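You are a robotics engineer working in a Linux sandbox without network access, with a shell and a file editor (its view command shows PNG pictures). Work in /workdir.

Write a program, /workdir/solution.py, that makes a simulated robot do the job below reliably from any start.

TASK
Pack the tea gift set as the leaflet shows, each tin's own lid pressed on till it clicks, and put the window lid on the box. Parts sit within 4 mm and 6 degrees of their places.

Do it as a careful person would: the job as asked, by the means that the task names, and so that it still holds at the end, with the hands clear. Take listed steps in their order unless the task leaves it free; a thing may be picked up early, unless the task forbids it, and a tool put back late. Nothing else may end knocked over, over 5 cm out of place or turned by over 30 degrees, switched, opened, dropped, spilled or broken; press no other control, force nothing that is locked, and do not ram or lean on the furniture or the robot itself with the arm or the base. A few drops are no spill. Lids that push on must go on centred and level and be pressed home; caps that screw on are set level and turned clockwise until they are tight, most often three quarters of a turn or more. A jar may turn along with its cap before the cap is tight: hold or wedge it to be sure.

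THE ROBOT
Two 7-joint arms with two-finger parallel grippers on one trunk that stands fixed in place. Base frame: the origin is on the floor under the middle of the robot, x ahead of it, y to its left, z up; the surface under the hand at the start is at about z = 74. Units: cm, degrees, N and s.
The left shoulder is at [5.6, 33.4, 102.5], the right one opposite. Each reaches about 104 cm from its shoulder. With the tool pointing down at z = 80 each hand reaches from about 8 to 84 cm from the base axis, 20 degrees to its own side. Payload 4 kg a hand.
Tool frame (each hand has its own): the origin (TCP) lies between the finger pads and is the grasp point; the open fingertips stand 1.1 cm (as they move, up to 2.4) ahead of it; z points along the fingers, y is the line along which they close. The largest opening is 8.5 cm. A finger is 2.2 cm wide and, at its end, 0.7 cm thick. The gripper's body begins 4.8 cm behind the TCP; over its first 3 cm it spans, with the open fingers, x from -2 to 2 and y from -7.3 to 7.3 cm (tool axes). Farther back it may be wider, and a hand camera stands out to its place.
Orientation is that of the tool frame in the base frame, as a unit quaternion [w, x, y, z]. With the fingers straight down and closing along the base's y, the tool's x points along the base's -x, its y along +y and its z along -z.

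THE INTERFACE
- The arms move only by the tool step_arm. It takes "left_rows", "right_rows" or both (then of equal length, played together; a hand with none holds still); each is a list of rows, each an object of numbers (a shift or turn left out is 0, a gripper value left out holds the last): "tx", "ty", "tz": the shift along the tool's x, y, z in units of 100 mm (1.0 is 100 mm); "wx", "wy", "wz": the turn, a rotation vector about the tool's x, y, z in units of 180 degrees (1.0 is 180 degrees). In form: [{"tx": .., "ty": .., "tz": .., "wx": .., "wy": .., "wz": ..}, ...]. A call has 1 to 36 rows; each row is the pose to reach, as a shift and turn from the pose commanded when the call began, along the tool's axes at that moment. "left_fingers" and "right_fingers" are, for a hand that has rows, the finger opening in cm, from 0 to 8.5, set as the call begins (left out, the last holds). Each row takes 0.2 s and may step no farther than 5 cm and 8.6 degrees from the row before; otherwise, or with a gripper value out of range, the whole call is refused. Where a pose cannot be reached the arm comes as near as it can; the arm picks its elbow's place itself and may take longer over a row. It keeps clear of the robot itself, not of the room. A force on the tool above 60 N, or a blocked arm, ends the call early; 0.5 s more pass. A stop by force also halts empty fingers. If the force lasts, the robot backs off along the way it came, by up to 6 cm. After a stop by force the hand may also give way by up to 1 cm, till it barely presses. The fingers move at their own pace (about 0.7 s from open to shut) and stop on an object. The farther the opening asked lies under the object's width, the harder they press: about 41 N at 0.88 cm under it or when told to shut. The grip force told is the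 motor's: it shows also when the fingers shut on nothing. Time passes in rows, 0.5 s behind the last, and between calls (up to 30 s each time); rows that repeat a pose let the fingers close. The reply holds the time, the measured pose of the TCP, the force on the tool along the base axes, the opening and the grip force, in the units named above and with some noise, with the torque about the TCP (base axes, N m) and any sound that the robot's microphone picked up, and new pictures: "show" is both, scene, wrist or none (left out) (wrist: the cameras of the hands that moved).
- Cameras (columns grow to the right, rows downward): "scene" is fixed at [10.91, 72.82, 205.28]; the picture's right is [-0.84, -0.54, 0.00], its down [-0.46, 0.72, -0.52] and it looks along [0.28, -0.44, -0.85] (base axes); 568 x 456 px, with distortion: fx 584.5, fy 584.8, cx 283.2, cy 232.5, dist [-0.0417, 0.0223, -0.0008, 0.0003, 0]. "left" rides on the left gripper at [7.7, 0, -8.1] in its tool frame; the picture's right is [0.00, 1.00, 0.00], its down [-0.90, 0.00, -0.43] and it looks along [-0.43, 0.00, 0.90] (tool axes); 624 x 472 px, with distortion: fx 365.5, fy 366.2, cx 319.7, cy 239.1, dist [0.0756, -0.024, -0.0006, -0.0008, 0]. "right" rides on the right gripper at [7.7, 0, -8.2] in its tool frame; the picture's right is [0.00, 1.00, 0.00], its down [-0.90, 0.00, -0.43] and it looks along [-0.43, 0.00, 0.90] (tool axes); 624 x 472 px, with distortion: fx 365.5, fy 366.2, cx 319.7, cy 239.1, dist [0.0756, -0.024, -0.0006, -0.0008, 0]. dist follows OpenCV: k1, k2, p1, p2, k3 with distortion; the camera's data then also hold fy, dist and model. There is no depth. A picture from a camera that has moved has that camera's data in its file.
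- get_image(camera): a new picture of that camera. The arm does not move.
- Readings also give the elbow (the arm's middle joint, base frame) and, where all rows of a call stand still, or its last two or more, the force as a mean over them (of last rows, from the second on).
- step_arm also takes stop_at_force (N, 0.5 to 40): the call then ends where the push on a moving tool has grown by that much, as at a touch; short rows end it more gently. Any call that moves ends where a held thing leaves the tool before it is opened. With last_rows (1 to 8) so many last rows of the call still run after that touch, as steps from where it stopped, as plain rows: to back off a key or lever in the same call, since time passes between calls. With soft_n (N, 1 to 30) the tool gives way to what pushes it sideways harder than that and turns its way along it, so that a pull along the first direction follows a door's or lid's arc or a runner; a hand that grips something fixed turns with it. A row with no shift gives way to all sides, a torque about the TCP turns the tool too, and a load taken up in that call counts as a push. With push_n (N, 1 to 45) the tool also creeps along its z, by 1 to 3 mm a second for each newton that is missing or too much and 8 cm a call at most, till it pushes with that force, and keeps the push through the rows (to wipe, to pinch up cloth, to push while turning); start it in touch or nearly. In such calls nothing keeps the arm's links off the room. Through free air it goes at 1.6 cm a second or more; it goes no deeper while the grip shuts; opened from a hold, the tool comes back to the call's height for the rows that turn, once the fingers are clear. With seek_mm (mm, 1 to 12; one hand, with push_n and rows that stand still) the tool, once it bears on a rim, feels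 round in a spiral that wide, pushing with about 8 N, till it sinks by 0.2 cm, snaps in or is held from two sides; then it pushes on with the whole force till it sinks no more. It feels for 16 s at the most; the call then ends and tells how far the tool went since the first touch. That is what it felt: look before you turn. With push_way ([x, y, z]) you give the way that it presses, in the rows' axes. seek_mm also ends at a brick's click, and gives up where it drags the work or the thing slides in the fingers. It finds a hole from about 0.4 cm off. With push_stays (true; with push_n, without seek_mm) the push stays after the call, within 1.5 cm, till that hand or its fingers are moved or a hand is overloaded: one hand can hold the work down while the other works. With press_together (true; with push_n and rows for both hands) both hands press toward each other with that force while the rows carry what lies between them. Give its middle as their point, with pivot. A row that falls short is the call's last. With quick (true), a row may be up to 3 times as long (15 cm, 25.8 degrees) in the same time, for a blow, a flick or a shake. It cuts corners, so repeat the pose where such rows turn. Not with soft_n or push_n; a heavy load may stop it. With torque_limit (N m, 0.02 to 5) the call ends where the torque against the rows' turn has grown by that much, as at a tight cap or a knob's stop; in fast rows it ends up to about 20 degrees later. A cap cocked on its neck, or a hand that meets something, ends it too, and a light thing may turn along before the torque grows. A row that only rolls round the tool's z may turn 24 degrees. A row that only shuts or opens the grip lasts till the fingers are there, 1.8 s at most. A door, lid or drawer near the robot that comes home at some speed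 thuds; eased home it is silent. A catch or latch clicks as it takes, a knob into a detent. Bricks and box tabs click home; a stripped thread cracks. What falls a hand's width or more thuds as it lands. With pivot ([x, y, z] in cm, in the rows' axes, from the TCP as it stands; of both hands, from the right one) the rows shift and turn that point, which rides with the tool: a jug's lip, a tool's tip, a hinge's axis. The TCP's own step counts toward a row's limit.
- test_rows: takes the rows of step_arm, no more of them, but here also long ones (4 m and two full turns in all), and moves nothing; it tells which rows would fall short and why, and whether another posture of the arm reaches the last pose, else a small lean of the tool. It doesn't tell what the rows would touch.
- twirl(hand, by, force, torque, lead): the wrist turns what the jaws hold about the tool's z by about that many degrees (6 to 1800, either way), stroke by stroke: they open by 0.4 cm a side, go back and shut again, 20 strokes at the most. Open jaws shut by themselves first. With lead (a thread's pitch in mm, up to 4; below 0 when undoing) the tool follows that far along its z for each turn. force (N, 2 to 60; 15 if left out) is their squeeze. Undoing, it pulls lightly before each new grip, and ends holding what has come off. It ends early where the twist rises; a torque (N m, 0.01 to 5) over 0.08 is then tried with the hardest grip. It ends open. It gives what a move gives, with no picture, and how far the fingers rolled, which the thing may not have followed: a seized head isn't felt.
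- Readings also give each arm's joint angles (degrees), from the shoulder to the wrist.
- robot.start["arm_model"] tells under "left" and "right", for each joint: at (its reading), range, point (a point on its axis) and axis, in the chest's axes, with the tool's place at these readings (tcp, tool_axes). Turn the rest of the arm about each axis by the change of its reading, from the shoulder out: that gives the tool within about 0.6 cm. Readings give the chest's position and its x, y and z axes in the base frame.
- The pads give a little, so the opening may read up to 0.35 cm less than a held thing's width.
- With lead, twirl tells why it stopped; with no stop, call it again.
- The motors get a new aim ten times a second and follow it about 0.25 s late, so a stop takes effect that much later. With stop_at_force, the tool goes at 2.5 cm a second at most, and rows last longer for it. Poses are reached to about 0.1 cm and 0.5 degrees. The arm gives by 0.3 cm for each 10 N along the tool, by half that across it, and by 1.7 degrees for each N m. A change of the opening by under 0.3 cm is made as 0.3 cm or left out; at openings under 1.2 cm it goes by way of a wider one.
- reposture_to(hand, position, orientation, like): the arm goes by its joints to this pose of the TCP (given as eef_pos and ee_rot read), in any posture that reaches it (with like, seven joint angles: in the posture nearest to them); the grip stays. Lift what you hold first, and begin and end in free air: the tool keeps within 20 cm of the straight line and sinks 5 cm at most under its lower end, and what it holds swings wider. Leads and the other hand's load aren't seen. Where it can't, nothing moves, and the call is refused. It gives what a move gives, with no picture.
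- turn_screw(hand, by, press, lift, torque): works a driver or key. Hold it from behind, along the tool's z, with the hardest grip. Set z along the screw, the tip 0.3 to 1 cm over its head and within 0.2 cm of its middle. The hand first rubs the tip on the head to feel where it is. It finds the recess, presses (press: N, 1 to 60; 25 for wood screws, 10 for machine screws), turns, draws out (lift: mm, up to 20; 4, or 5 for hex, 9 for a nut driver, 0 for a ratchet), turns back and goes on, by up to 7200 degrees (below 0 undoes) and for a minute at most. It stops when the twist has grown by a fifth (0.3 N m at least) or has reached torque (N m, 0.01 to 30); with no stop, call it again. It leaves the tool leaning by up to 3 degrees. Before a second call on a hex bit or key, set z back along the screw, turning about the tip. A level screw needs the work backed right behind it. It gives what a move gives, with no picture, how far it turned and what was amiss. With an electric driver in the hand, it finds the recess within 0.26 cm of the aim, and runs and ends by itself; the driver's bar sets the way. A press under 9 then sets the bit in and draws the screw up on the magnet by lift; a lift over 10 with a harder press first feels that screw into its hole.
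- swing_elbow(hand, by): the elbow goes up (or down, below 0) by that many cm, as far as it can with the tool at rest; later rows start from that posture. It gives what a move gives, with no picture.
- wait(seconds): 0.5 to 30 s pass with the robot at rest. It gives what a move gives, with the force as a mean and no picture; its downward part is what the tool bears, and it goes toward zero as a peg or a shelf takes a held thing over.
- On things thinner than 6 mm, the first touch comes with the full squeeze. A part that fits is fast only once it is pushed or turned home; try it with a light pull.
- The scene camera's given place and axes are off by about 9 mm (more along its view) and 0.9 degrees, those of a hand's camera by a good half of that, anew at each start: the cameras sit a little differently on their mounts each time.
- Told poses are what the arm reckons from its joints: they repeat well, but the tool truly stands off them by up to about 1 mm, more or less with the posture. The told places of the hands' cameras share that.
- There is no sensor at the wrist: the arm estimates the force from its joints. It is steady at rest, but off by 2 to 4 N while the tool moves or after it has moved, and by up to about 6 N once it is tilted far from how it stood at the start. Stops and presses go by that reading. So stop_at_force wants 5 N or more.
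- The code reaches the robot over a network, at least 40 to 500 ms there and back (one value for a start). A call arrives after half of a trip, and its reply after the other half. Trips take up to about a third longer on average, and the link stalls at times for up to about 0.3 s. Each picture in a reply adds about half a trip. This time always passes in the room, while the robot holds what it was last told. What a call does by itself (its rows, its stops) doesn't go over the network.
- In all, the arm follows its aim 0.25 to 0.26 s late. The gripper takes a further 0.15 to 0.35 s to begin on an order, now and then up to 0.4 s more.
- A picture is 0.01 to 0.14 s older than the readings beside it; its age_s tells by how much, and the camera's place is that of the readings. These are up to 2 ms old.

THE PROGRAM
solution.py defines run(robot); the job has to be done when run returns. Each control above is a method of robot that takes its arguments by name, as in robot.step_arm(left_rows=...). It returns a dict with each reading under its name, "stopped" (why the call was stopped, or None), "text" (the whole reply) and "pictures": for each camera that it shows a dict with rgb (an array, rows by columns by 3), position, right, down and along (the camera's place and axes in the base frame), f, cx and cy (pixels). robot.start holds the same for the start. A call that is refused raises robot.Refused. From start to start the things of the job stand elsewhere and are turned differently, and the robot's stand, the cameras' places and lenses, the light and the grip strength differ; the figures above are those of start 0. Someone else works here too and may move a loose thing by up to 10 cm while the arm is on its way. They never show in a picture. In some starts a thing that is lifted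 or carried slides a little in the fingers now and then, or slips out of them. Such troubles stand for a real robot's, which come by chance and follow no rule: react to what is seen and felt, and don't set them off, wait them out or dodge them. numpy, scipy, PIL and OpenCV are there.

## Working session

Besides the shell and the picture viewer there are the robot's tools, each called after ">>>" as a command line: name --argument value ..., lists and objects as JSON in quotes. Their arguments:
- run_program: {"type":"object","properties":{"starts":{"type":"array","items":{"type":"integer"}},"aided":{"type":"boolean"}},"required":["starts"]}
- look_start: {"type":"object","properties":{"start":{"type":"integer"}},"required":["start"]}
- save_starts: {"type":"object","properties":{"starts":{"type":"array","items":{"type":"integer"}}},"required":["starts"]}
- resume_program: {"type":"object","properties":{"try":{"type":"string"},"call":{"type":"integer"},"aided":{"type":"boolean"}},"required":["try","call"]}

Start 0 reads:
time: 0.0
left_eef_pos: [45.54, 29.67, 106.69]
left_ee_rot: [0.0, 0.001, 1.0, 0.001]
left_ft_force: [0.0, 0.0, 0.0]
left_ft_torque: [0.0, 0.0, 0.0]
left_finger_gap: 8.52
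left_grip_force: 0.1
left_joint angles: [-42.4, 26.6, -72.1, 87.4, 25.4, 84.4, 149.7]
left_elbow: [18.79, 46.0, 140.39]
right_eef_pos: [53.4, -9.85, 98.24]
right_ee_rot: [0.001, 0.0, 1.0, -0.001]
right_ft_force: [0.0, 0.0, 0.0]
right_ft_torque: [0.0, 0.0, 0.0]
right_finger_gap: 8.52
right_grip_force: 0.0
right_joint angles: [8.0, 36.4, -33.1, 73.0, 19.6, 76.1, 139.4]
right_elbow: [30.52, -30.2, 136.59]
chest position: [-0.01, -0.0, 102.47]
chest axes: [[1.0, 0.0, 0.0], [0.0, 1.0, 0.0], [0.0, 0.0, 1.0]]
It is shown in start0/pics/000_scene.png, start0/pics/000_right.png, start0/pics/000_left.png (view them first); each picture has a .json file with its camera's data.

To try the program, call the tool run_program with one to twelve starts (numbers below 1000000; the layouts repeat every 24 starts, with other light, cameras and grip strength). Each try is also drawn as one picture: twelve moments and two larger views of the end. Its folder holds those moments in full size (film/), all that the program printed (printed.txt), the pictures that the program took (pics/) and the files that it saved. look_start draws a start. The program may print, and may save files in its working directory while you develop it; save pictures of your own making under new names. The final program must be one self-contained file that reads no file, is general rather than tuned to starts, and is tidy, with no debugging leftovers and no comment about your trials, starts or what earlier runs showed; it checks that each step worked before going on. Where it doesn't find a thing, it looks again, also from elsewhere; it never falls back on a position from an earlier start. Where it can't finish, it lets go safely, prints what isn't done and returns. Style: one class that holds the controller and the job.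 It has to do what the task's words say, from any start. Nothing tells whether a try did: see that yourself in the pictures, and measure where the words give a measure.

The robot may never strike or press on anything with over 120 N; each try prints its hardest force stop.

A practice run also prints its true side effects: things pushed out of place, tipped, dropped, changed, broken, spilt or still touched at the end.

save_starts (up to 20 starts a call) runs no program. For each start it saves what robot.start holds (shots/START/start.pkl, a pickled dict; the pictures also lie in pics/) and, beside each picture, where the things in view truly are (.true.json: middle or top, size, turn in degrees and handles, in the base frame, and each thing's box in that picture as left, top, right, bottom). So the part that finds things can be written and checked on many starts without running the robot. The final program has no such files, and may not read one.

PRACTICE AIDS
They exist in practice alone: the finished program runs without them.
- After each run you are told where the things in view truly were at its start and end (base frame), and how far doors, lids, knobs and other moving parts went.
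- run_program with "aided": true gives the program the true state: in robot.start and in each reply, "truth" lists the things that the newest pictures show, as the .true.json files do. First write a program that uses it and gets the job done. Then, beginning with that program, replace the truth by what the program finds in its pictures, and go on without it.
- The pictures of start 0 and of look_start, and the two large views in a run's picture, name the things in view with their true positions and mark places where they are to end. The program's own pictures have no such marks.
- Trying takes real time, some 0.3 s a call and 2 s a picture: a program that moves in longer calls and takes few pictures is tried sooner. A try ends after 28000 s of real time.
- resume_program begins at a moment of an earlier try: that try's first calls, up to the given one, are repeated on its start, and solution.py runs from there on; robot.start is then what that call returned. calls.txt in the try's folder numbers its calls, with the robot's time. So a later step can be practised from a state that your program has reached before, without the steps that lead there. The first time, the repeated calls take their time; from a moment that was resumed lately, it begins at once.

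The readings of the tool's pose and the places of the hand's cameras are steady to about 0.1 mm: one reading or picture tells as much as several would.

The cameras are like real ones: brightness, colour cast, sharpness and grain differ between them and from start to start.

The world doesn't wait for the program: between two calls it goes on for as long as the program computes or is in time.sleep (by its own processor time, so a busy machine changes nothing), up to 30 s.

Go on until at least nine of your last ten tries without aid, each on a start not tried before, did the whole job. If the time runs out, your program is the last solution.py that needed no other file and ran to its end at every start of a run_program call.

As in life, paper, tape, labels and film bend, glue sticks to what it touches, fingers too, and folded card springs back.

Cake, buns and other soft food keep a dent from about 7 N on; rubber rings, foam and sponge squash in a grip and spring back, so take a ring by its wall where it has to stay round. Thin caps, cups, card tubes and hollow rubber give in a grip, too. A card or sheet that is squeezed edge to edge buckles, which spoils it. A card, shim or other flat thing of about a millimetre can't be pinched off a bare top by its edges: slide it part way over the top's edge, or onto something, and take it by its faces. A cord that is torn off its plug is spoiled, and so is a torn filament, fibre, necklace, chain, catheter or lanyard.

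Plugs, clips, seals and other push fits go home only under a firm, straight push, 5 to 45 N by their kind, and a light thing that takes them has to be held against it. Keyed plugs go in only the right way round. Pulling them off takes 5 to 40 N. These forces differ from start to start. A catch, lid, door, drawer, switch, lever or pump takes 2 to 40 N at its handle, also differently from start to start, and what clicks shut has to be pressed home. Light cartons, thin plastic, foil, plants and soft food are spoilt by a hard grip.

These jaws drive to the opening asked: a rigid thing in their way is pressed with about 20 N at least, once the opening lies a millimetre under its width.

```bash
cd /workdir; ls -laR . | head -50; cat start0/pics/*.json; nproc; free -g; python3 -c "import cv2, scipy, numpy; print(cv2.__version__, scipy.__version__, numpy.__version__)"; python3 --version; pip list 2>/dev/null
```

```text
.:
total 16
drwxr-xr-x  4 agent agent 4096 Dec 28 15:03 .
drwxr-xr-x 22 root  root  4096 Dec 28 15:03 ..
drwxr-xr-x  2 agent agent 4096 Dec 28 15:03 pics
drwxr-xr-x  3 agent agent 4096 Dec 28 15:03 start0

./pics:
total 8
drwxr-xr-x 2 agent agent 4096 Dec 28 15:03 .
drwxr-xr-x 4 agent agent 4096 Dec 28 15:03 ..

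./start0:
total 12
drwxr-xr-x 3 agent agent 4096 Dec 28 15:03 .
drwxr-xr-x 4 agent agent 4096 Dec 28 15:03 ..
drwxr-xr-x 2 agent agent 4096 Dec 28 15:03 pics

./start0/pics:
total 1212
drwxr-xr-x 2 agent agent   4096 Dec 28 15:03 .
drwxr-xr-x 3 agent agent   4096 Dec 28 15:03 ..
-rw-r--r-- 1 agent agent    273 Jan  1  1970 000_left.json
-rw-r--r-- 1 agent agent 371762 Jan  1  1970 000_left.png
-rw-r--r-- 1 agent agent    272 Jan  1  1970 000_right.json
-rw-r--r-- 1 agent agent 433111 Jan  1  1970 000_right.png
-rw-r--r-- 1 agent agent    276 Jan  1  1970 000_scene.json
-rw-r--r-- 1 agent agent 410196 Jan  1  1970 000_scene.png
{"position": [37.79, 29.64, 114.75], "right": [0.0023, 1.0, 0.0006], "down": [0.9015, -0.0023, 0.4326], "along": [0.4326, -0.0004, -0.9015], "f": 365.5, "cx": 319.7, "cy": 239.1, "fy": 366.2, "dist": [0.0756, -0.024, -0.0006, -0.0008, 0], "model": "radial", "age_s": 0.041}{"position": [45.73, -9.97, 106.41], "right": [0.0006, 1.0, -0.0016], "down": [0.9013, 0.0003, 0.4333], "along": [0.4333, -0.0017, -0.9013], "f": 365.5, "cx": 319.7, "cy": 239.1, "fy": 366.2, "dist": [0.0756, -0.024, -0.0006, -0.0008, 0], "model": "radial", "age_s": 0.03}{"position": [10.91, 72.82, 205.28], "right": [-0.8418, -0.5398, 0.0], "down": [-0.4594, 0.7166, -0.5248], "along": [0.2833, -0.4418, -0.8512], "f": 584.5, "cx": 283.2, "cy": 232.5, "fy": 584.8, "dist": [-0.0417, 0.0223, -0.0008, 0.0003, 0], "model": "radial", "age_s": 0.043}2
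               total        used        free      shared  buff/cache   available
Mem:               3           0           3           0           0           3
Swap:              0           0           0
4.12.0 1.16.1 2.3.5
Python 3.13.15
```

View /workdir/start0/pics/000_scene.png

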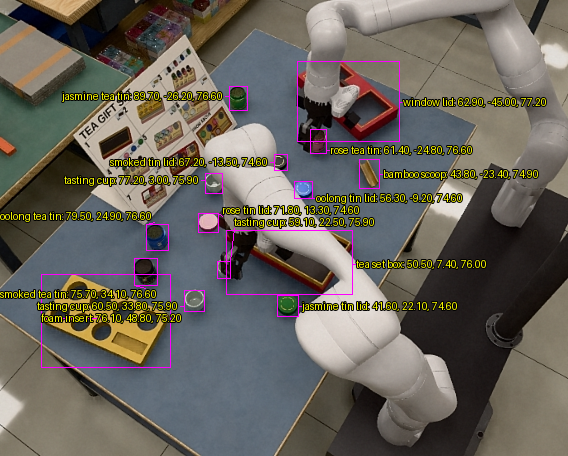

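View /workdir/start0/pics/000_right.png

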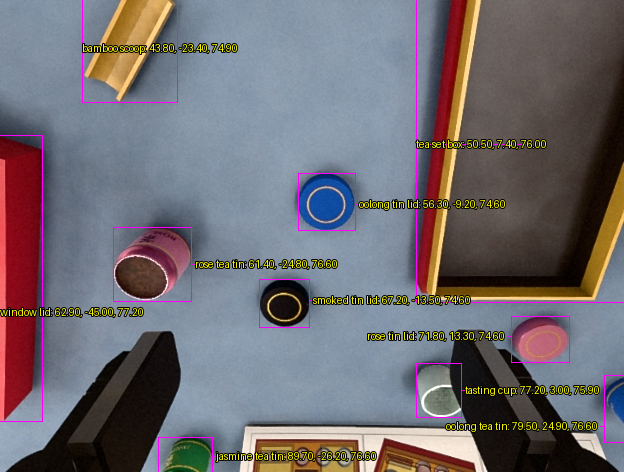

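View /workdir/start0/pics/000_left.png

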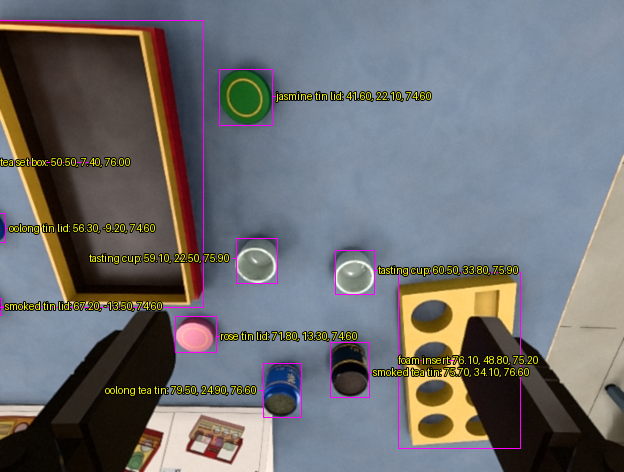

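>>> save_starts --starts '[0,1,2,3,4,5,6,7,8,9,10,11,12,13,14,15,16,17,18,19]'

```text
shots/0: start.pkl, pics/000_scene.true.json, pics/000_right.true.json, pics/000_left.true.json
shots/1: start.pkl, pics/000_scene.true.json, pics/000_right.true.json, pics/000_left.true.json
shots/2: start.pkl, pics/000_scene.true.json, pics/000_right.true.json, pics/000_left.true.json
shots/3: start.pkl, pics/000_scene.true.json, pics/000_right.true.json, pics/000_left.true.json
shots/4: start.pkl, pics/000_scene.true.json, pics/000_right.true.json, pics/000_left.true.json
shots/5: start.pkl, pics/000_scene.true.json, pics/000_right.true.json, pics/000_left.true.json
shots/6: start.pkl, pics/000_scene.true.json, pics/000_right.true.json, pics/000_left.true.json
shots/7: start.pkl, pics/000_scene.true.json, pics/000_right.true.json, pics/000_left.true.json
shots/8: start.pkl, pics/000_scene.true.json, pics/000_right.true.json, pics/000_left.true.json
shots/9: start.pkl, pics/000_scene.true.json, pics/000_right.true.json, pics/000_left.true.json
shots/10: start.pkl, pics/000_scene.true.json, pics/000_right.true.json, pics/000_left.true.json
shots/11: start.pkl, pics/000_scene.true.json, pics/000_right.true.json, pics/000_left.true.json
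shots/12: start.pkl, pics/000_scene.true.json, pics/000_right.true.json, pics/000_left.true.json
shots/13: start.pkl, pics/000_scene.true.json, pics/000_right.true.json, pics/000_left.true.json
shots/14: start.pkl, pics/000_scene.true.json, pics/000_right.true.json, pics/000_left.true.json
shots/15: start.pkl, pics/000_scene.true.json, pics/000_right.true.json, pics/000_left.true.json
shots/16: start.pkl, pics/000_scene.true.json, pics/000_right.true.json, pics/000_left.true.json
shots/17: start.pkl, pics/000_scene.true.json, pics/000_right.true.json, pics/000_left.true.json
shots/18: start.pkl, pics/000_scene.true.json, pics/000_right.true.json, pics/000_left.true.json
shots/19: start.pkl, pics/000_scene.true.json, pics/000_right.true.json, pics/000_left.true.json
```

>>> save_starts --starts '[20,21,22,23]'

```text
shots/20: start.pkl, pics/000_scene.true.json, pics/000_right.true.json, pics/000_left.true.json
shots/21: start.pkl, pics/000_scene.true.json, pics/000_right.true.json, pics/000_left.true.json
shots/22: start.pkl, pics/000_scene.true.json, pics/000_right.true.json, pics/000_left.true.json
shots/23: start.pkl, pics/000_scene.true.json, pics/000_right.true.json, pics/000_left.true.json
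```

```bash
cd /workdir; ls shots/0 shots/0/pics; cat shots/0/pics/000_scene.true.json; python3 -c "
import pickle
d=pickle.load(open('shots/0/start.pkl','rb'))
for k,v in d.items():
    if k!='pictures': print(k,repr(v))
for k,v in d['pictures'].items():
    print(k,{a:(b if a!='rgb' else b.shape) for a,b in v.items()})
"
```

```text
shots/0:
pics
start.pkl

shots/0/pics:
000_left.json
000_left.png
000_left.true.json
000_right.json
000_right.png
000_right.true.json
000_scene.json
000_scene.png
000_scene.true.json
{"time_s": 0.0, "things": [{"name": "tea set box", "centre": [50.5, 7.4, 76.0], "size": [28.8, 15.0, 4.0], "yaw": 0.0, "tilt": 0, "foot_top_z": [74.0, 78.0], "box": [226, 230, 352, 294]}, {"name": "foam insert", "centre": [76.1, 48.8, 75.2], "size": [27.2, 13.4, 2.4], "yaw": -170.0, "tilt": 0, "foot_top_z": [74.0, 76.4], "box": [41, 274, 170, 367]}, {"name": "jasmine tea tin", "centre": [89.7, -26.2, 76.6], "size": [5.0, 5.0, 5.2], "yaw": 131.0, "tilt": 0, "foot_top_z": [74.0, 79.2], "box": [229, 86, 247, 110]}, {"name": "oolong tea tin", "centre": [79.5, 24.9, 76.6], "size": [5.0, 5.0, 5.2], "yaw": -120.0, "tilt": 0, "foot_top_z": [74.0, 79.2], "box": [146, 224, 168, 250]}, {"name": "rose tea tin", "centre": [61.4, -24.8, 76.6], "size": [5.0, 5.0, 5.2], "yaw": 91.0, "tilt": 0, "foot_top_z": [74.0, 79.2], "box": [310, 129, 326, 153]}, {"name": "smoked tea tin", "centre": [75.7, 34.1, 76.6], "size": [5.0, 5.0, 5.2], "yaw": 36.0, "tilt": 0, "foot_top_z": [74.0, 79.2], "box": [134, 258, 157, 285]}, {"name": "tasting cup", "centre": [60.5, 33.8, 75.9], "size": [4.6, 4.3, 3.8], "yaw": -26.0, "tilt": 0, "foot_top_z": [74.0, 77.8], "box": [184, 290, 204, 311]}, {"name": "tasting cup", "centre": [77.2, 3.0, 75.9], "size": [4.6, 4.3, 3.8], "yaw": -138.0, "tilt": 0, "foot_top_z":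 [74.0, 77.8], "box": [205, 173, 222, 193]}, {"name": "tasting cup", "centre": [59.1, 22.5, 75.9], "size": [4.6, 4.3, 3.8], "yaw": -84.0, "tilt": 0, "foot_top_z": [74.0, 77.8], "box": [217, 261, 230, 278]}, {"name": "bamboo scoop", "centre": [43.8, -23.4, 74.9], "size": [8.0, 2.7, 1.9], "yaw": 140.0, "tilt": 0, "foot_top_z": [74.0, 75.9], "box": [359, 159, 379, 188]}, {"name": "window lid", "centre": [62.9, -45.0, 77.2], "size": [28.8, 15.0, 6.5], "yaw": -19.0, "tilt": 0, "foot_top_z": [74.0, 80.5], "box": [297, 61, 399, 141]}, {"name": "jasmine tin lid", "centre": [41.6, 22.1, 74.6], "size": [5.0, 5.0, 1.3], "yaw": -66.0, "tilt": 0, "foot_top_z": [74.0, 75.3], "box": [277, 295, 298, 316]}, {"name": "oolong tin lid", "centre": [56.3, -9.2, 74.6], "size": [5.0, 5.0, 1.3], "yaw": 114.0, "tilt": 0, "foot_top_z": [74.0, 75.3], "box": [294, 181, 312, 198]}, {"name": "rose tin lid", "centre": [71.8, 13.3, 74.6], "size": [5.0, 5.0, 1.3], "yaw": -77.0, "tilt": 0, "foot_top_z": [74.0, 75.3], "box": [198, 213, 218, 232]}, {"name": "smoked tin lid", "centre": [67.2, -13.5, 74.6], "size": [5.0, 5.0, 1.3], "yaw": 7.0, "tilt": 0, "foot_top_z": [74.0, 75.3], "box": [274, 154, 287, 170]}]}stopped None
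text 'time: 0.0\nleft_eef_pos: [45.54, 29.67, 106.69]\nleft_ee_rot: [0.0, 0.001, 1.0, 0.001]\nleft_ft_force: [0.0, 0.0, 0.0]\nleft_ft_torque: [0.0, 0.0, 0.0]\nleft_finger_gap: 8.52\nleft_grip_force: 0.1\nleft_joint angles: [-42.4, 26.6, -72.1, 87.4, 25.4, 84.4, 149.7]\nleft_elbow: [18.79, 46.0, 140.39]\nright_eef_pos: [53.4, -9.85, 98.24]\nright_ee_rot: [0.001, 0.0, 1.0, -0.001]\nright_ft_force: [0.0, 0.0, 0.0]\nright_ft_torque: [0.0, 0.0, 0.0]\nright_finger_gap: 8.52\nright_grip_force: 0.0\nright_joint angles: [8.0, 36.4, -33.1, 73.0, 19.6, 76.1, 139.4]\nright_elbow: [30.52, -30.2, 136.59]\nchest position: [-0.01, -0.0, 102.47]\nchest axes: [[1.0, 0.0, 0.0], [0.0, 1.0, 0.0], [0.0, 0.0, 1.0]]'
time 0.0
left_eef_pos [45.54, 29.67, 106.69]
left_ee_rot [0.0, 0.001, 1.0, 0.001]
left_ft_force [0.0, 0.0, 0.0]
left_ft_torque [0.0, 0.0, 0.0]
left_finger_gap 8.52
left_grip_force 0.1
left_joint angles [-42.4, 26.6, -72.1, 87.4, 25.4, 84.4, 149.7]
left_elbow [18.79, 46.0, 140.39]
right_eef_pos [53.4, -9.85, 98.24]
right_ee_rot [0.001, 0.0, 1.0, -0.001]
right_ft_force [0.0, 0.0, 0.0]
right_ft_torque [0.0, 0.0, 0.0]
right_finger_gap 8.52
right_grip_force 0.0
right_joint angles [8.0, 36.4, -33.1, 73.0, 19.6, 76.1, 139.4]
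right_elbow [30.52, -30.2, 136.59]
chest position [-0.01, -0.0, 102.47]
chest axes [[1.0, 0.0, 0.0], [0.0, 1.0, 0.0], [0.0, 0.0, 1.0]]
arm_model {'left': {'at': [-42.36, 26.55, -72.14, 87.42, 25.39, 84.44, 149.65], 'range': [[-175.0, 175.0], [-126.0, 126.0], [-175.0, 175.0], [2.0, 145.0], [-175.0, 175.0], [-117.0, 117.0], [-175.0, 175.0]], 'point': [[6.0, 33.0, -12.84], [5.64, 33.4, 0.0], [12.16, 40.2, 18.82], [18.84, 46.03, 37.91], [36.45, 35.01, 36.17], [45.53, 29.65, 35.14], [45.54, 29.65, 18.4]], 'axis': [[0.0, 0.0, -1.0], [-0.6737, 0.739, 0.0], [0.3303, 0.3012, 0.8945], [0.4225, 0.8003, -0.4255], [0.8581, -0.5044, -0.0967], [0.5069, 0.862, 0.0014], [0.0008, 0.0011, -1.0]], 'slides': [False, False, False, False, False, False, False], 'tcp': [45.55, 29.67, 4.19], 'tool_axes': [[-1.0, 0.0019, -0.0008], [0.0018, 1.0, 0.0011], [0.0008, 0.0011, -1.0]]}, 'right': {'at': [8.03, 36.39, -33.1, 73.02, 19.61, 76.06, 139.38], 'range': [[-175.0, 175.0], [-126.0, 126.0], [-175.0, 175.0], [2.0, 145.0], [-175.0, 175.0], [-117.0, 117.0], [-175.0, 175.0]], 'point': [[6.0, -33.0, -12.84], [6.08, -33.53, 0.0], [18.52, -32.42, 16.94], [30.53, -30.18, 34.08], [45.54, -16.53, 29.28], [53.34, -9.83, 26.73], [53.36, -9.83, 9.99]], 'axis': [[0.0, 0.0, 1.0], [-0.1398, 0.9902, 0.0], [-0.5874, -0.0829, -0.805], [-0.5523, 0.7681, 0.3239], [-0.7373, -0.6315, 0.2402], [-0.6509, 0.7592, -0.002], [-0.0019, 0.001, 1.0]], 'slides': [False, False, False, False, False, False, False], 'tcp': [53.39, -9.85, -4.22], 'tool_axes': [[-1.0, 0.0002, -0.0019], [0.0002, 1.0, -0.001], [0.0019, -0.001, -1.0]]}}
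scene {'position': array([ 10.91,  72.82, 205.28]), 'right': array([-0.8418, -0.5398,  0.    ]), 'down': array([-0.4594,  0.7166, -0.5248]), 'along': array([ 0.2833, -0.4418, -0.8512]), 'f': 584.5, 'cx': 283.2, 'cy': 232.5, 'fy': 584.8, 'dist': array([-0.0417,  0.0223, -0.0008,  0.0003,  0.    ]), 'model': 'radial', 'age_s': 0.043, 'rgb': (456, 568, 3)}
right {'position': array([ 45.73,  -9.97, 106.41]), 'right': array([ 6.0e-04,  1.0e+00, -1.6e-03]), 'down': array([9.013e-01, 3.000e-04, 4.333e-01]), 'along': array([ 0.4333, -0.0017, -0.9013]), 'f': 365.5, 'cx': 319.7, 'cy': 239.1, 'fy': 366.2, 'dist': array([ 0.0756, -0.024 , -0.0006, -0.0008,  0.    ]), 'model': 'radial', 'age_s': 0.03, 'rgb': (472, 624, 3)}
left {'position': array([ 37.79,  29.64, 114.75]), 'right': array([2.3e-03, 1.0e+00, 6.0e-04]), 'down': array([ 0.9015, -0.0023,  0.4326]), 'along': array([ 4.326e-01, -4.000e-04, -9.015e-01]), 'f': 365.5, 'cx': 319.7, 'cy': 239.1, 'fy': 366.2, 'dist': array([ 0.0756, -0.024 , -0.0006, -0.0008,  0.    ]), 'model': 'radial', 'age_s': 0.041, 'rgb': (472, 624, 3)}
```

```bash
cd /workdir; mkdir -p view; python3 -c "
import cv2,numpy as np
for g in range(4):
    ims=[cv2.imread(f'shots/{i}/pics/000_scene.png') for i in range(g*6,g*6+6)]
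    print([i.shape for i in ims])
    ims=[cv2.resize(i,(568,456)) for i in ims]
    cv2.imwrite(f'view/scenes{g}.png',np.vstack([np.hstack(ims[:3]),np.hstack(ims[3:])]))
import json,pickle
for i in range(24):
    d=pickle.load(open(f'shots/{i}/start.pkl','rb'))
    print(i,d['left_eef_pos'],d['right_eef_pos'],d['chest position'],d['pictures']['scene']['position'],[ (p['rgb'].shape,p['f']) for p in d['pictures'].values()])
    T={}
    for c in ['scene','left','right']:
        for t in json.load(open(f'shots/{i}/pics/000_{c}.true.json'))['things']:
            T[(t['name'],tuple(t['centre']))]=t
    if i<6:
      for k,t in sorted(T.items()): print('   ',t['name'],t['centre'],t['size'],t['yaw'],t['foot_top_z'])
"
```

```text
[(456, 568, 3), (456, 568, 3), (456, 568, 3), (456, 568, 3), (456, 568, 3), (456, 568, 3)]
[(456, 568, 3), (456, 568, 3), (456, 568, 3), (456, 568, 3), (456, 568, 3), (456, 568, 3)]
[(456, 568, 3), (456, 568, 3), (456, 568, 3), (456, 568, 3), (456, 568, 3), (456, 568, 3)]
[(456, 568, 3), (456, 568, 3), (456, 568, 3), (456, 568, 3), (456, 568, 3), (456, 568, 3)]
0 [45.54, 29.67, 106.69] [53.4, -9.85, 98.24] [-0.01, -0.0, 102.47] [ 10.91  72.82 205.28] [((456, 568, 3), 584.5), ((472, 624, 3), 365.5), ((472, 624, 3), 365.5)]
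    bamboo scoop [43.8, -23.4, 74.9] [8.0, 2.7, 1.9] 140.0 [74.0, 75.9]
    foam insert [76.1, 48.8, 75.2] [27.2, 13.4, 2.4] -170.0 [74.0, 76.4]
    jasmine tea tin [89.7, -26.2, 76.6] [5.0, 5.0, 5.2] 131.0 [74.0, 79.2]
    jasmine tin lid [41.6, 22.1, 74.6] [5.0, 5.0, 1.3] -66.0 [74.0, 75.3]
    oolong tea tin [79.5, 24.9, 76.6] [5.0, 5.0, 5.2] -120.0 [74.0, 79.2]
    oolong tin lid [56.3, -9.2, 74.6] [5.0, 5.0, 1.3] 114.0 [74.0, 75.3]
    rose tea tin [61.4, -24.8, 76.6] [5.0, 5.0, 5.2] 91.0 [74.0, 79.2]
    rose tin lid [71.8, 13.3, 74.6] [5.0, 5.0, 1.3] -77.0 [74.0, 75.3]
    smoked tea tin [75.7, 34.1, 76.6] [5.0, 5.0, 5.2] 36.0 [74.0, 79.2]
    smoked tin lid [67.2, -13.5, 74.6] [5.0, 5.0, 1.3] 7.0 [74.0, 75.3]
    tasting cup [59.1, 22.5, 75.9] [4.6, 4.3, 3.8] -84.0 [74.0, 77.8]
    tasting cup [60.5, 33.8, 75.9] [4.6, 4.3, 3.8] -26.0 [74.0, 77.8]
    tasting cup [77.2, 3.0, 75.9] [4.6, 4.3, 3.8] -138.0 [74.0, 77.8]
    tea set box [50.5, 7.4, 76.0] [28.8, 15.0, 4.0] 0.0 [74.0, 78.0]
    window lid [62.9, -45.0, 77.2] [28.8, 15.0, 6.5] -19.0 [74.0, 80.5]
1 [50.36, 20.22, 100.47] [48.9, -23.73, 101.83] [-0.01, 0.01, 102.5] [ 27.74 104.   128.54] [((456, 568, 3), 519.0), ((472, 624, 3), 365.5), ((472, 624, 3), 365.5)]
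    bamboo scoop [45.4, -10.4, 74.9] [8.0, 2.7, 1.9] -63.0 [74.0, 75.9]
    foam insert [66.9, 50.6, 75.2] [27.2, 13.4, 2.4] -157.0 [74.0, 76.4]
    jasmine tea tin [73.2, -12.1, 76.6] [5.0, 5.0, 5.2] 122.0 [74.0, 79.2]
    jasmine tin lid [70.2, 32.9, 74.6] [5.0, 5.0, 1.3] -35.0 [74.0, 75.3]
    leaflet [89.7, 7.0, 87.3] [42.0, 19.3, 26.5] -90.0 [74.0, 100.5]
    oolong tea tin [40.7, 1.6, 76.6] [5.0, 5.0, 5.2] -130.0 [74.0, 79.2]
    oolong tin lid [54.1, -21.1, 74.6] [5.0, 5.0, 1.3] -111.0 [74.0, 75.3]
    rose tea tin [81.7, -21.2, 76.6] [5.0, 5.0, 5.2] 154.0 [74.0, 79.2]
    rose tin lid [85.8, 34.6, 74.6] [5.0, 5.0, 1.3] 102.0 [74.0, 75.3]
    smoked tea tin [61.5, 31.7, 76.6] [5.0, 5.0, 5.2] -97.0 [74.0, 79.2]
    smoked tin lid [72.8, 4.1, 74.6] [5.0, 5.0, 1.3] -123.0 [74.0, 75.3]
    tasting cup [43.3, 15.4, 75.9] [4.6, 4.3, 3.8] -45.0 [74.0, 77.8]
    tasting cup [46.3, 35.2, 75.9] [4.6, 4.3, 3.8] -123.0 [74.0, 77.8]
    tasting cup [63.3, -20.6, 75.9] [4.6, 4.3, 3.8] -120.0 [74.0, 77.8]
    tea set box [57.7, 3.4, 76.0] [28.8, 15.0, 4.0] -91.0 [74.0, 78.0]
    window lid [64.0, -40.9, 77.2] [28.8, 15.0, 6.5] 165.0 [74.0, 80.5]
2 [52.9, 28.06, 98.63] [42.88, -16.67, 108.48] [0.0, -0.0, 102.47] [ 24.73 -91.29 143.01] [((456, 568, 3), 479.6), ((472, 624, 3), 365.5), ((472, 624, 3), 365.5)]
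    bamboo scoop [42.4, -30.2, 74.9] [8.0, 2.7, 1.9] 113.0 [74.0, 75.9]
    foam insert [59.4, 45.0, 75.2] [27.2, 13.4, 2.4] 11.0 [74.0, 76.4]
    jasmine tea tin [76.1, -29.4, 76.6] [5.0, 5.0, 5.2] 148.0 [74.0, 79.2]
    jasmine tin lid [70.4, 2.8, 74.6] [5.0, 5.0, 1.3] -104.0 [74.0, 75.3]
    oolong tea tin [71.7, 27.5, 76.6] [5.0, 5.0, 5.2] 170.0 [74.0, 79.2]
    oolong tin lid [70.9, -18.8, 74.6] [5.0, 5.0, 1.3] -132.0 [74.0, 75.3]
    rose tea tin [55.7, -31.5, 76.6] [5.0, 5.0, 5.2] 69.0 [74.0, 79.2]
    rose tin lid [65.4, 12.5, 74.6] [5.0, 5.0, 1.3] 96.0 [74.0, 75.3]
    smoked tea tin [43.0, 23.7, 76.6] [5.0, 5.0, 5.2] 97.0 [74.0, 79.2]
    smoked tin lid [89.0, -25.9, 74.6] [5.0, 5.0, 1.3] 103.0 [74.0, 75.3]
    tasting cup [54.2, 22.9, 75.9] [4.6, 4.3, 3.8] 91.0 [74.0, 77.8]
    tasting cup [67.8, -30.5, 75.9] [4.6, 4.3, 3.8] -27.0 [74.0, 77.8]
    tasting cup [69.3, -7.4, 75.9] [4.6, 4.3, 3.8] 136.0 [74.0, 77.8]
    tea set box [50.8, 3.2, 76.0] [28.8, 15.0, 4.0] 101.0 [74.0, 78.0]
    window lid [55.5, -49.9, 77.2] [28.8, 15.0, 6.5] 160.0 [74.0, 80.5]
3 [49.1, 23.29, 103.0] [43.51, -14.91, 106.02] [0.01, 0.01, 102.48] [ 28.89  22.42 197.81] [((456, 568, 3), 433.8), ((472, 624, 3), 365.5), ((472, 624, 3), 365.5)]
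    bamboo scoop [63.3, -4.0, 74.9] [8.0, 2.7, 1.9] -98.0 [74.0, 75.9]
    foam insert [59.8, 43.2, 75.2] [27.2, 13.4, 2.4] 20.0 [74.0, 76.4]
    jasmine tea tin [68.0, -17.6, 76.6] [5.0, 5.0, 5.2] -123.0 [74.0, 79.2]
    jasmine tin lid [82.7, 25.2, 74.6] [5.0, 5.0, 1.3] -86.0 [74.0, 75.3]
    oolong tea tin [64.6, 23.4, 76.6] [5.0, 5.0, 5.2] 94.0 [74.0, 79.2]
    oolong tin lid [53.8, -17.2, 74.6] [5.0, 5.0, 1.3] 81.0 [74.0, 75.3]
    rose tea tin [82.3, -30.7, 76.6] [5.0, 5.0, 5.2] 166.0 [74.0, 79.2]
    rose tin lid [54.4, 16.4, 74.6] [5.0, 5.0, 1.3] 180.0 [74.0, 75.3]
    smoked tea tin [66.4, 9.3, 76.6] [5.0, 5.0, 5.2] -120.0 [74.0, 79.2]
    smoked tin lid [55.8, -24.5, 74.6] [5.0, 5.0, 1.3] -10.0 [74.0, 75.3]
    tasting cup [36.3, 12.5, 75.9] [4.6, 4.3, 3.8] 175.0 [74.0, 77.8]
    tasting cup [46.8, 26.9, 75.9] [4.6, 4.3, 3.8] -132.0 [74.0, 77.8]
    tasting cup [72.0, -29.9, 75.9] [4.6, 4.3, 3.8] 84.0 [74.0, 77.8]
    tea set box [39.7, -2.5, 76.0] [28.8, 15.0, 4.0] 10.0 [74.0, 78.0]
    window lid [65.1, -48.9, 77.2] [28.8, 15.0, 6.5] 12.0 [74.0, 80.5]
4 [50.49, 19.95, 104.97] [48.38, -24.92, 104.68] [0.01, 0.0, 102.47] [ 26.72  -4.15 195.51] [((456, 568, 3), 502.3), ((472, 624, 3), 365.5), ((472, 624, 3), 365.5)]
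    bamboo scoop [46.2, -12.4, 74.9] [8.0, 2.7, 1.9] -67.0 [74.0, 75.9]
    foam insert [54.0, 47.6, 75.2] [27.2, 13.4, 2.4] -163.0 [74.0, 76.4]
    jasmine tea tin [62.7, -25.9, 76.6] [5.0, 5.0, 5.2] 149.0 [74.0, 79.2]
    jasmine tin lid [37.0, 29.5, 74.6] [5.0, 5.0, 1.3] -92.0 [74.0, 75.3]
    oolong tea tin [72.5, 11.0, 76.6] [5.0, 5.0, 5.2] 99.0 [74.0, 79.2]
    oolong tin lid [56.5, -18.0, 74.6] [5.0, 5.0, 1.3] 4.0 [74.0, 75.3]
    rose tea tin [71.4, -11.7, 76.6] [5.0, 5.0, 5.2] 34.0 [74.0, 79.2]
    rose tin lid [53.7, 23.2, 74.6] [5.0, 5.0, 1.3] -116.0 [74.0, 75.3]
    smoked tea tin [75.6, 32.4, 76.6] [5.0, 5.0, 5.2] 170.0 [74.0, 79.2]
    smoked tin lid [71.3, -27.0, 74.6] [5.0, 5.0, 1.3] 139.0 [74.0, 75.3]
    tasting cup [40.6, 10.0, 75.9] [4.6, 4.3, 3.8] -138.0 [74.0, 77.8]
    tasting cup [49.4, -28.7, 75.9] [4.6, 4.3, 3.8] 123.0 [74.0, 77.8]
    tasting cup [72.2, 19.9, 75.9] [4.6, 4.3, 3.8] -149.0 [74.0, 77.8]
    tea set box [58.5, 1.6, 76.0] [28.8, 15.0, 4.0] -89.0 [74.0, 78.0]
    window lid [58.0, -45.8, 77.2] [28.8, 15.0, 6.5] 173.0 [74.0, 80.5]
5 [50.44, 29.48, 99.24] [50.36, -20.51, 100.21] [-0.0, 0.01, 102.48] [ 31.8   91.44 142.17] [((456, 568, 3), 442.2), ((472, 624, 3), 365.5), ((472, 624, 3), 365.5)]
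    bamboo scoop [51.6, -11.7, 74.9] [8.0, 2.7, 1.9] 94.0 [74.0, 75.9]
    foam insert [69.0, 48.0, 75.2] [27.2, 13.4, 2.4] 148.0 [74.0, 76.4]
    jasmine tea tin [39.0, -9.2, 76.6] [5.0, 5.0, 5.2] 98.0 [74.0, 79.2]
    jasmine tin lid [57.9, 27.9, 74.6] [5.0, 5.0, 1.3] 115.0 [74.0, 75.3]
    oolong tea tin [67.4, 26.7, 76.6] [5.0, 5.0, 5.2] 105.0 [74.0, 79.2]
    oolong tin lid [71.6, 2.7, 74.6] [5.0, 5.0, 1.3] -151.0 [74.0, 75.3]
    rose tea tin [68.7, -26.3, 76.6] [5.0, 5.0, 5.2] -92.0 [74.0, 79.2]
    rose tin lid [74.7, 28.3, 74.6] [5.0, 5.0, 1.3] 175.0 [74.0, 75.3]
    smoked tea tin [72.7, 16.8, 76.6] [5.0, 5.0, 5.2] -91.0 [74.0, 79.2]
    smoked tin lid [43.0, -24.7, 74.6] [5.0, 5.0, 1.3] 3.0 [74.0, 75.3]
    tasting cup [42.1, 33.0, 75.9] [4.6, 4.3, 3.8] 91.0 [74.0, 77.8]
    tasting cup [60.2, -2.8, 75.9] [4.6, 4.3, 3.8] -139.0 [74.0, 77.8]
    tasting cup [70.8, -10.6, 75.9] [4.6, 4.3, 3.8] -117.0 [74.0, 77.8]
    tea set box [46.4, 11.8, 76.0] [28.8, 15.0, 4.0] 179.0 [74.0, 78.0]
    window lid [46.7, -44.5, 77.2] [28.8, 15.0, 6.5] 0.0 [74.0, 80.5]
6 [50.21, 20.73, 100.91] [49.08, -23.37, 102.55] [-0.01, 0.01, 102.48] [ 12.23   4.78 193.36] [((456, 568, 3), 518.4), ((472, 624, 3), 365.5), ((472, 624, 3), 365.5)]
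7 [50.68, 19.68, 104.64] [47.74, -26.17, 108.69] [-0.01, -0.01, 102.49] [ -2.47  89.03 233.88] [((456, 568, 3), 584.5), ((472, 624, 3), 365.5), ((472, 624, 3), 365.5)]
8 [46.35, 28.31, 106.97] [51.78, -16.47, 100.03] [0.0, 0.0, 102.47] [ 16.56  79.3  160.55] [((456, 568, 3), 508.7), ((472, 624, 3), 365.5), ((472, 624, 3), 365.5)]
9 [48.77, 23.9, 99.79] [42.28, -18.22, 107.02] [-0.01, -0.0, 102.49] [  6.04 -86.66 190.76] [((456, 568, 3), 584.5), ((472, 624, 3), 365.5), ((472, 624, 3), 365.5)]
10 [50.67, 19.55, 98.77] [49.76, -21.83, 104.82] [0.0, 0.0, 102.48] [ 18.59 101.71 169.23] [((456, 568, 3), 584.5), ((472, 624, 3), 365.5), ((472, 624, 3), 365.5)]
11 [44.07, 13.2, 104.55] [47.13, -27.13, 104.98] [0.01, -0.01, 102.48] [ 13.96  -5.99 225.31] [((456, 568, 3), 584.5), ((472, 624, 3), 365.5), ((472, 624, 3), 365.5)]
12 [51.28, 18.08, 101.48] [41.24, -20.38, 108.4] [0.01, -0.01, 102.47] [   6.64 -111.78  179.22] [((456, 568, 3), 584.5), ((472, 624, 3), 365.5), ((472, 624, 3), 365.5)]
13 [51.05, 18.65, 104.52] [45.14, -30.24, 107.79] [-0.01, -0.0, 102.48] [ -14.9  -130.16  212.23] [((456, 568, 3), 584.5), ((472, 624, 3), 365.5), ((472, 624, 3), 365.5)]
14 [43.82, 13.9, 106.86] [46.72, -27.73, 103.97] [-0.01, -0.0, 102.47] [ 34.01  69.74 157.8 ] [((456, 568, 3), 502.8), ((472, 624, 3), 365.5), ((472, 624, 3), 365.5)]
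15 [52.78, 13.15, 100.23] [49.11, -23.25, 104.7] [0.02, -0.01, 102.5] [ 28.71  84.37 141.37] [((456, 568, 3), 423.0), ((472, 624, 3), 365.5), ((472, 624, 3), 365.5)]
16 [41.89, 19.02, 107.86] [49.91, -21.56, 103.14] [-0.0, -0.0, 102.46] [ -2.56 119.89 219.25] [((456, 568, 3), 584.5), ((472, 624, 3), 365.5), ((472, 624, 3), 365.5)]
17 [49.76, 21.79, 104.83] [48.68, -24.22, 105.84] [0.0, 0.01, 102.48] [ -6.5  120.14 199.51] [((456, 568, 3), 584.5), ((472, 624, 3), 365.5), ((472, 624, 3), 365.5)]
18 [49.15, 22.92, 100.66] [42.74, -16.93, 106.18] [0.01, 0.02, 102.49] [ -3.41 110.33 231.97] [((456, 568, 3), 584.5), ((472, 624, 3), 365.5), ((472, 624, 3), 365.5)]
19 [54.78, 30.54, 98.17] [49.46, -22.63, 101.9] [0.01, -0.03, 102.47] [ 15.38   1.53 197.55] [((456, 568, 3), 573.2), ((472, 624, 3), 365.5), ((472, 624, 3), 365.5)]
20 [49.72, 21.85, 101.53] [52.41, -14.15, 100.05] [0.02, 0.01, 102.49] [ 15.3  123.78 149.25] [((456, 568, 3), 584.5), ((472, 624, 3), 365.5), ((472, 624, 3), 365.5)]
21 [54.48, 31.08, 99.69] [42.01, -18.66, 108.08] [0.01, 0.01, 102.49] [  9.9  -67.82 154.38] [((456, 568, 3), 541.3), ((472, 624, 3), 365.5), ((472, 624, 3), 365.5)]
22 [50.03, 21.19, 102.98] [49.31, -22.93, 99.0] [-0.0, 0.02, 102.48] [ 24.85  75.39 158.26] [((456, 568, 3), 500.5), ((472, 624, 3), 365.5), ((472, 624, 3), 365.5)]
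23 [52.58, 13.9, 98.63] [49.71, -21.92, 99.38] [-0.0, -0.0, 102.48] [  0.18  89.04 129.63] [((456, 568, 3), 516.4), ((472, 624, 3), 365.5), ((472, 624, 3), 365.5)]
```

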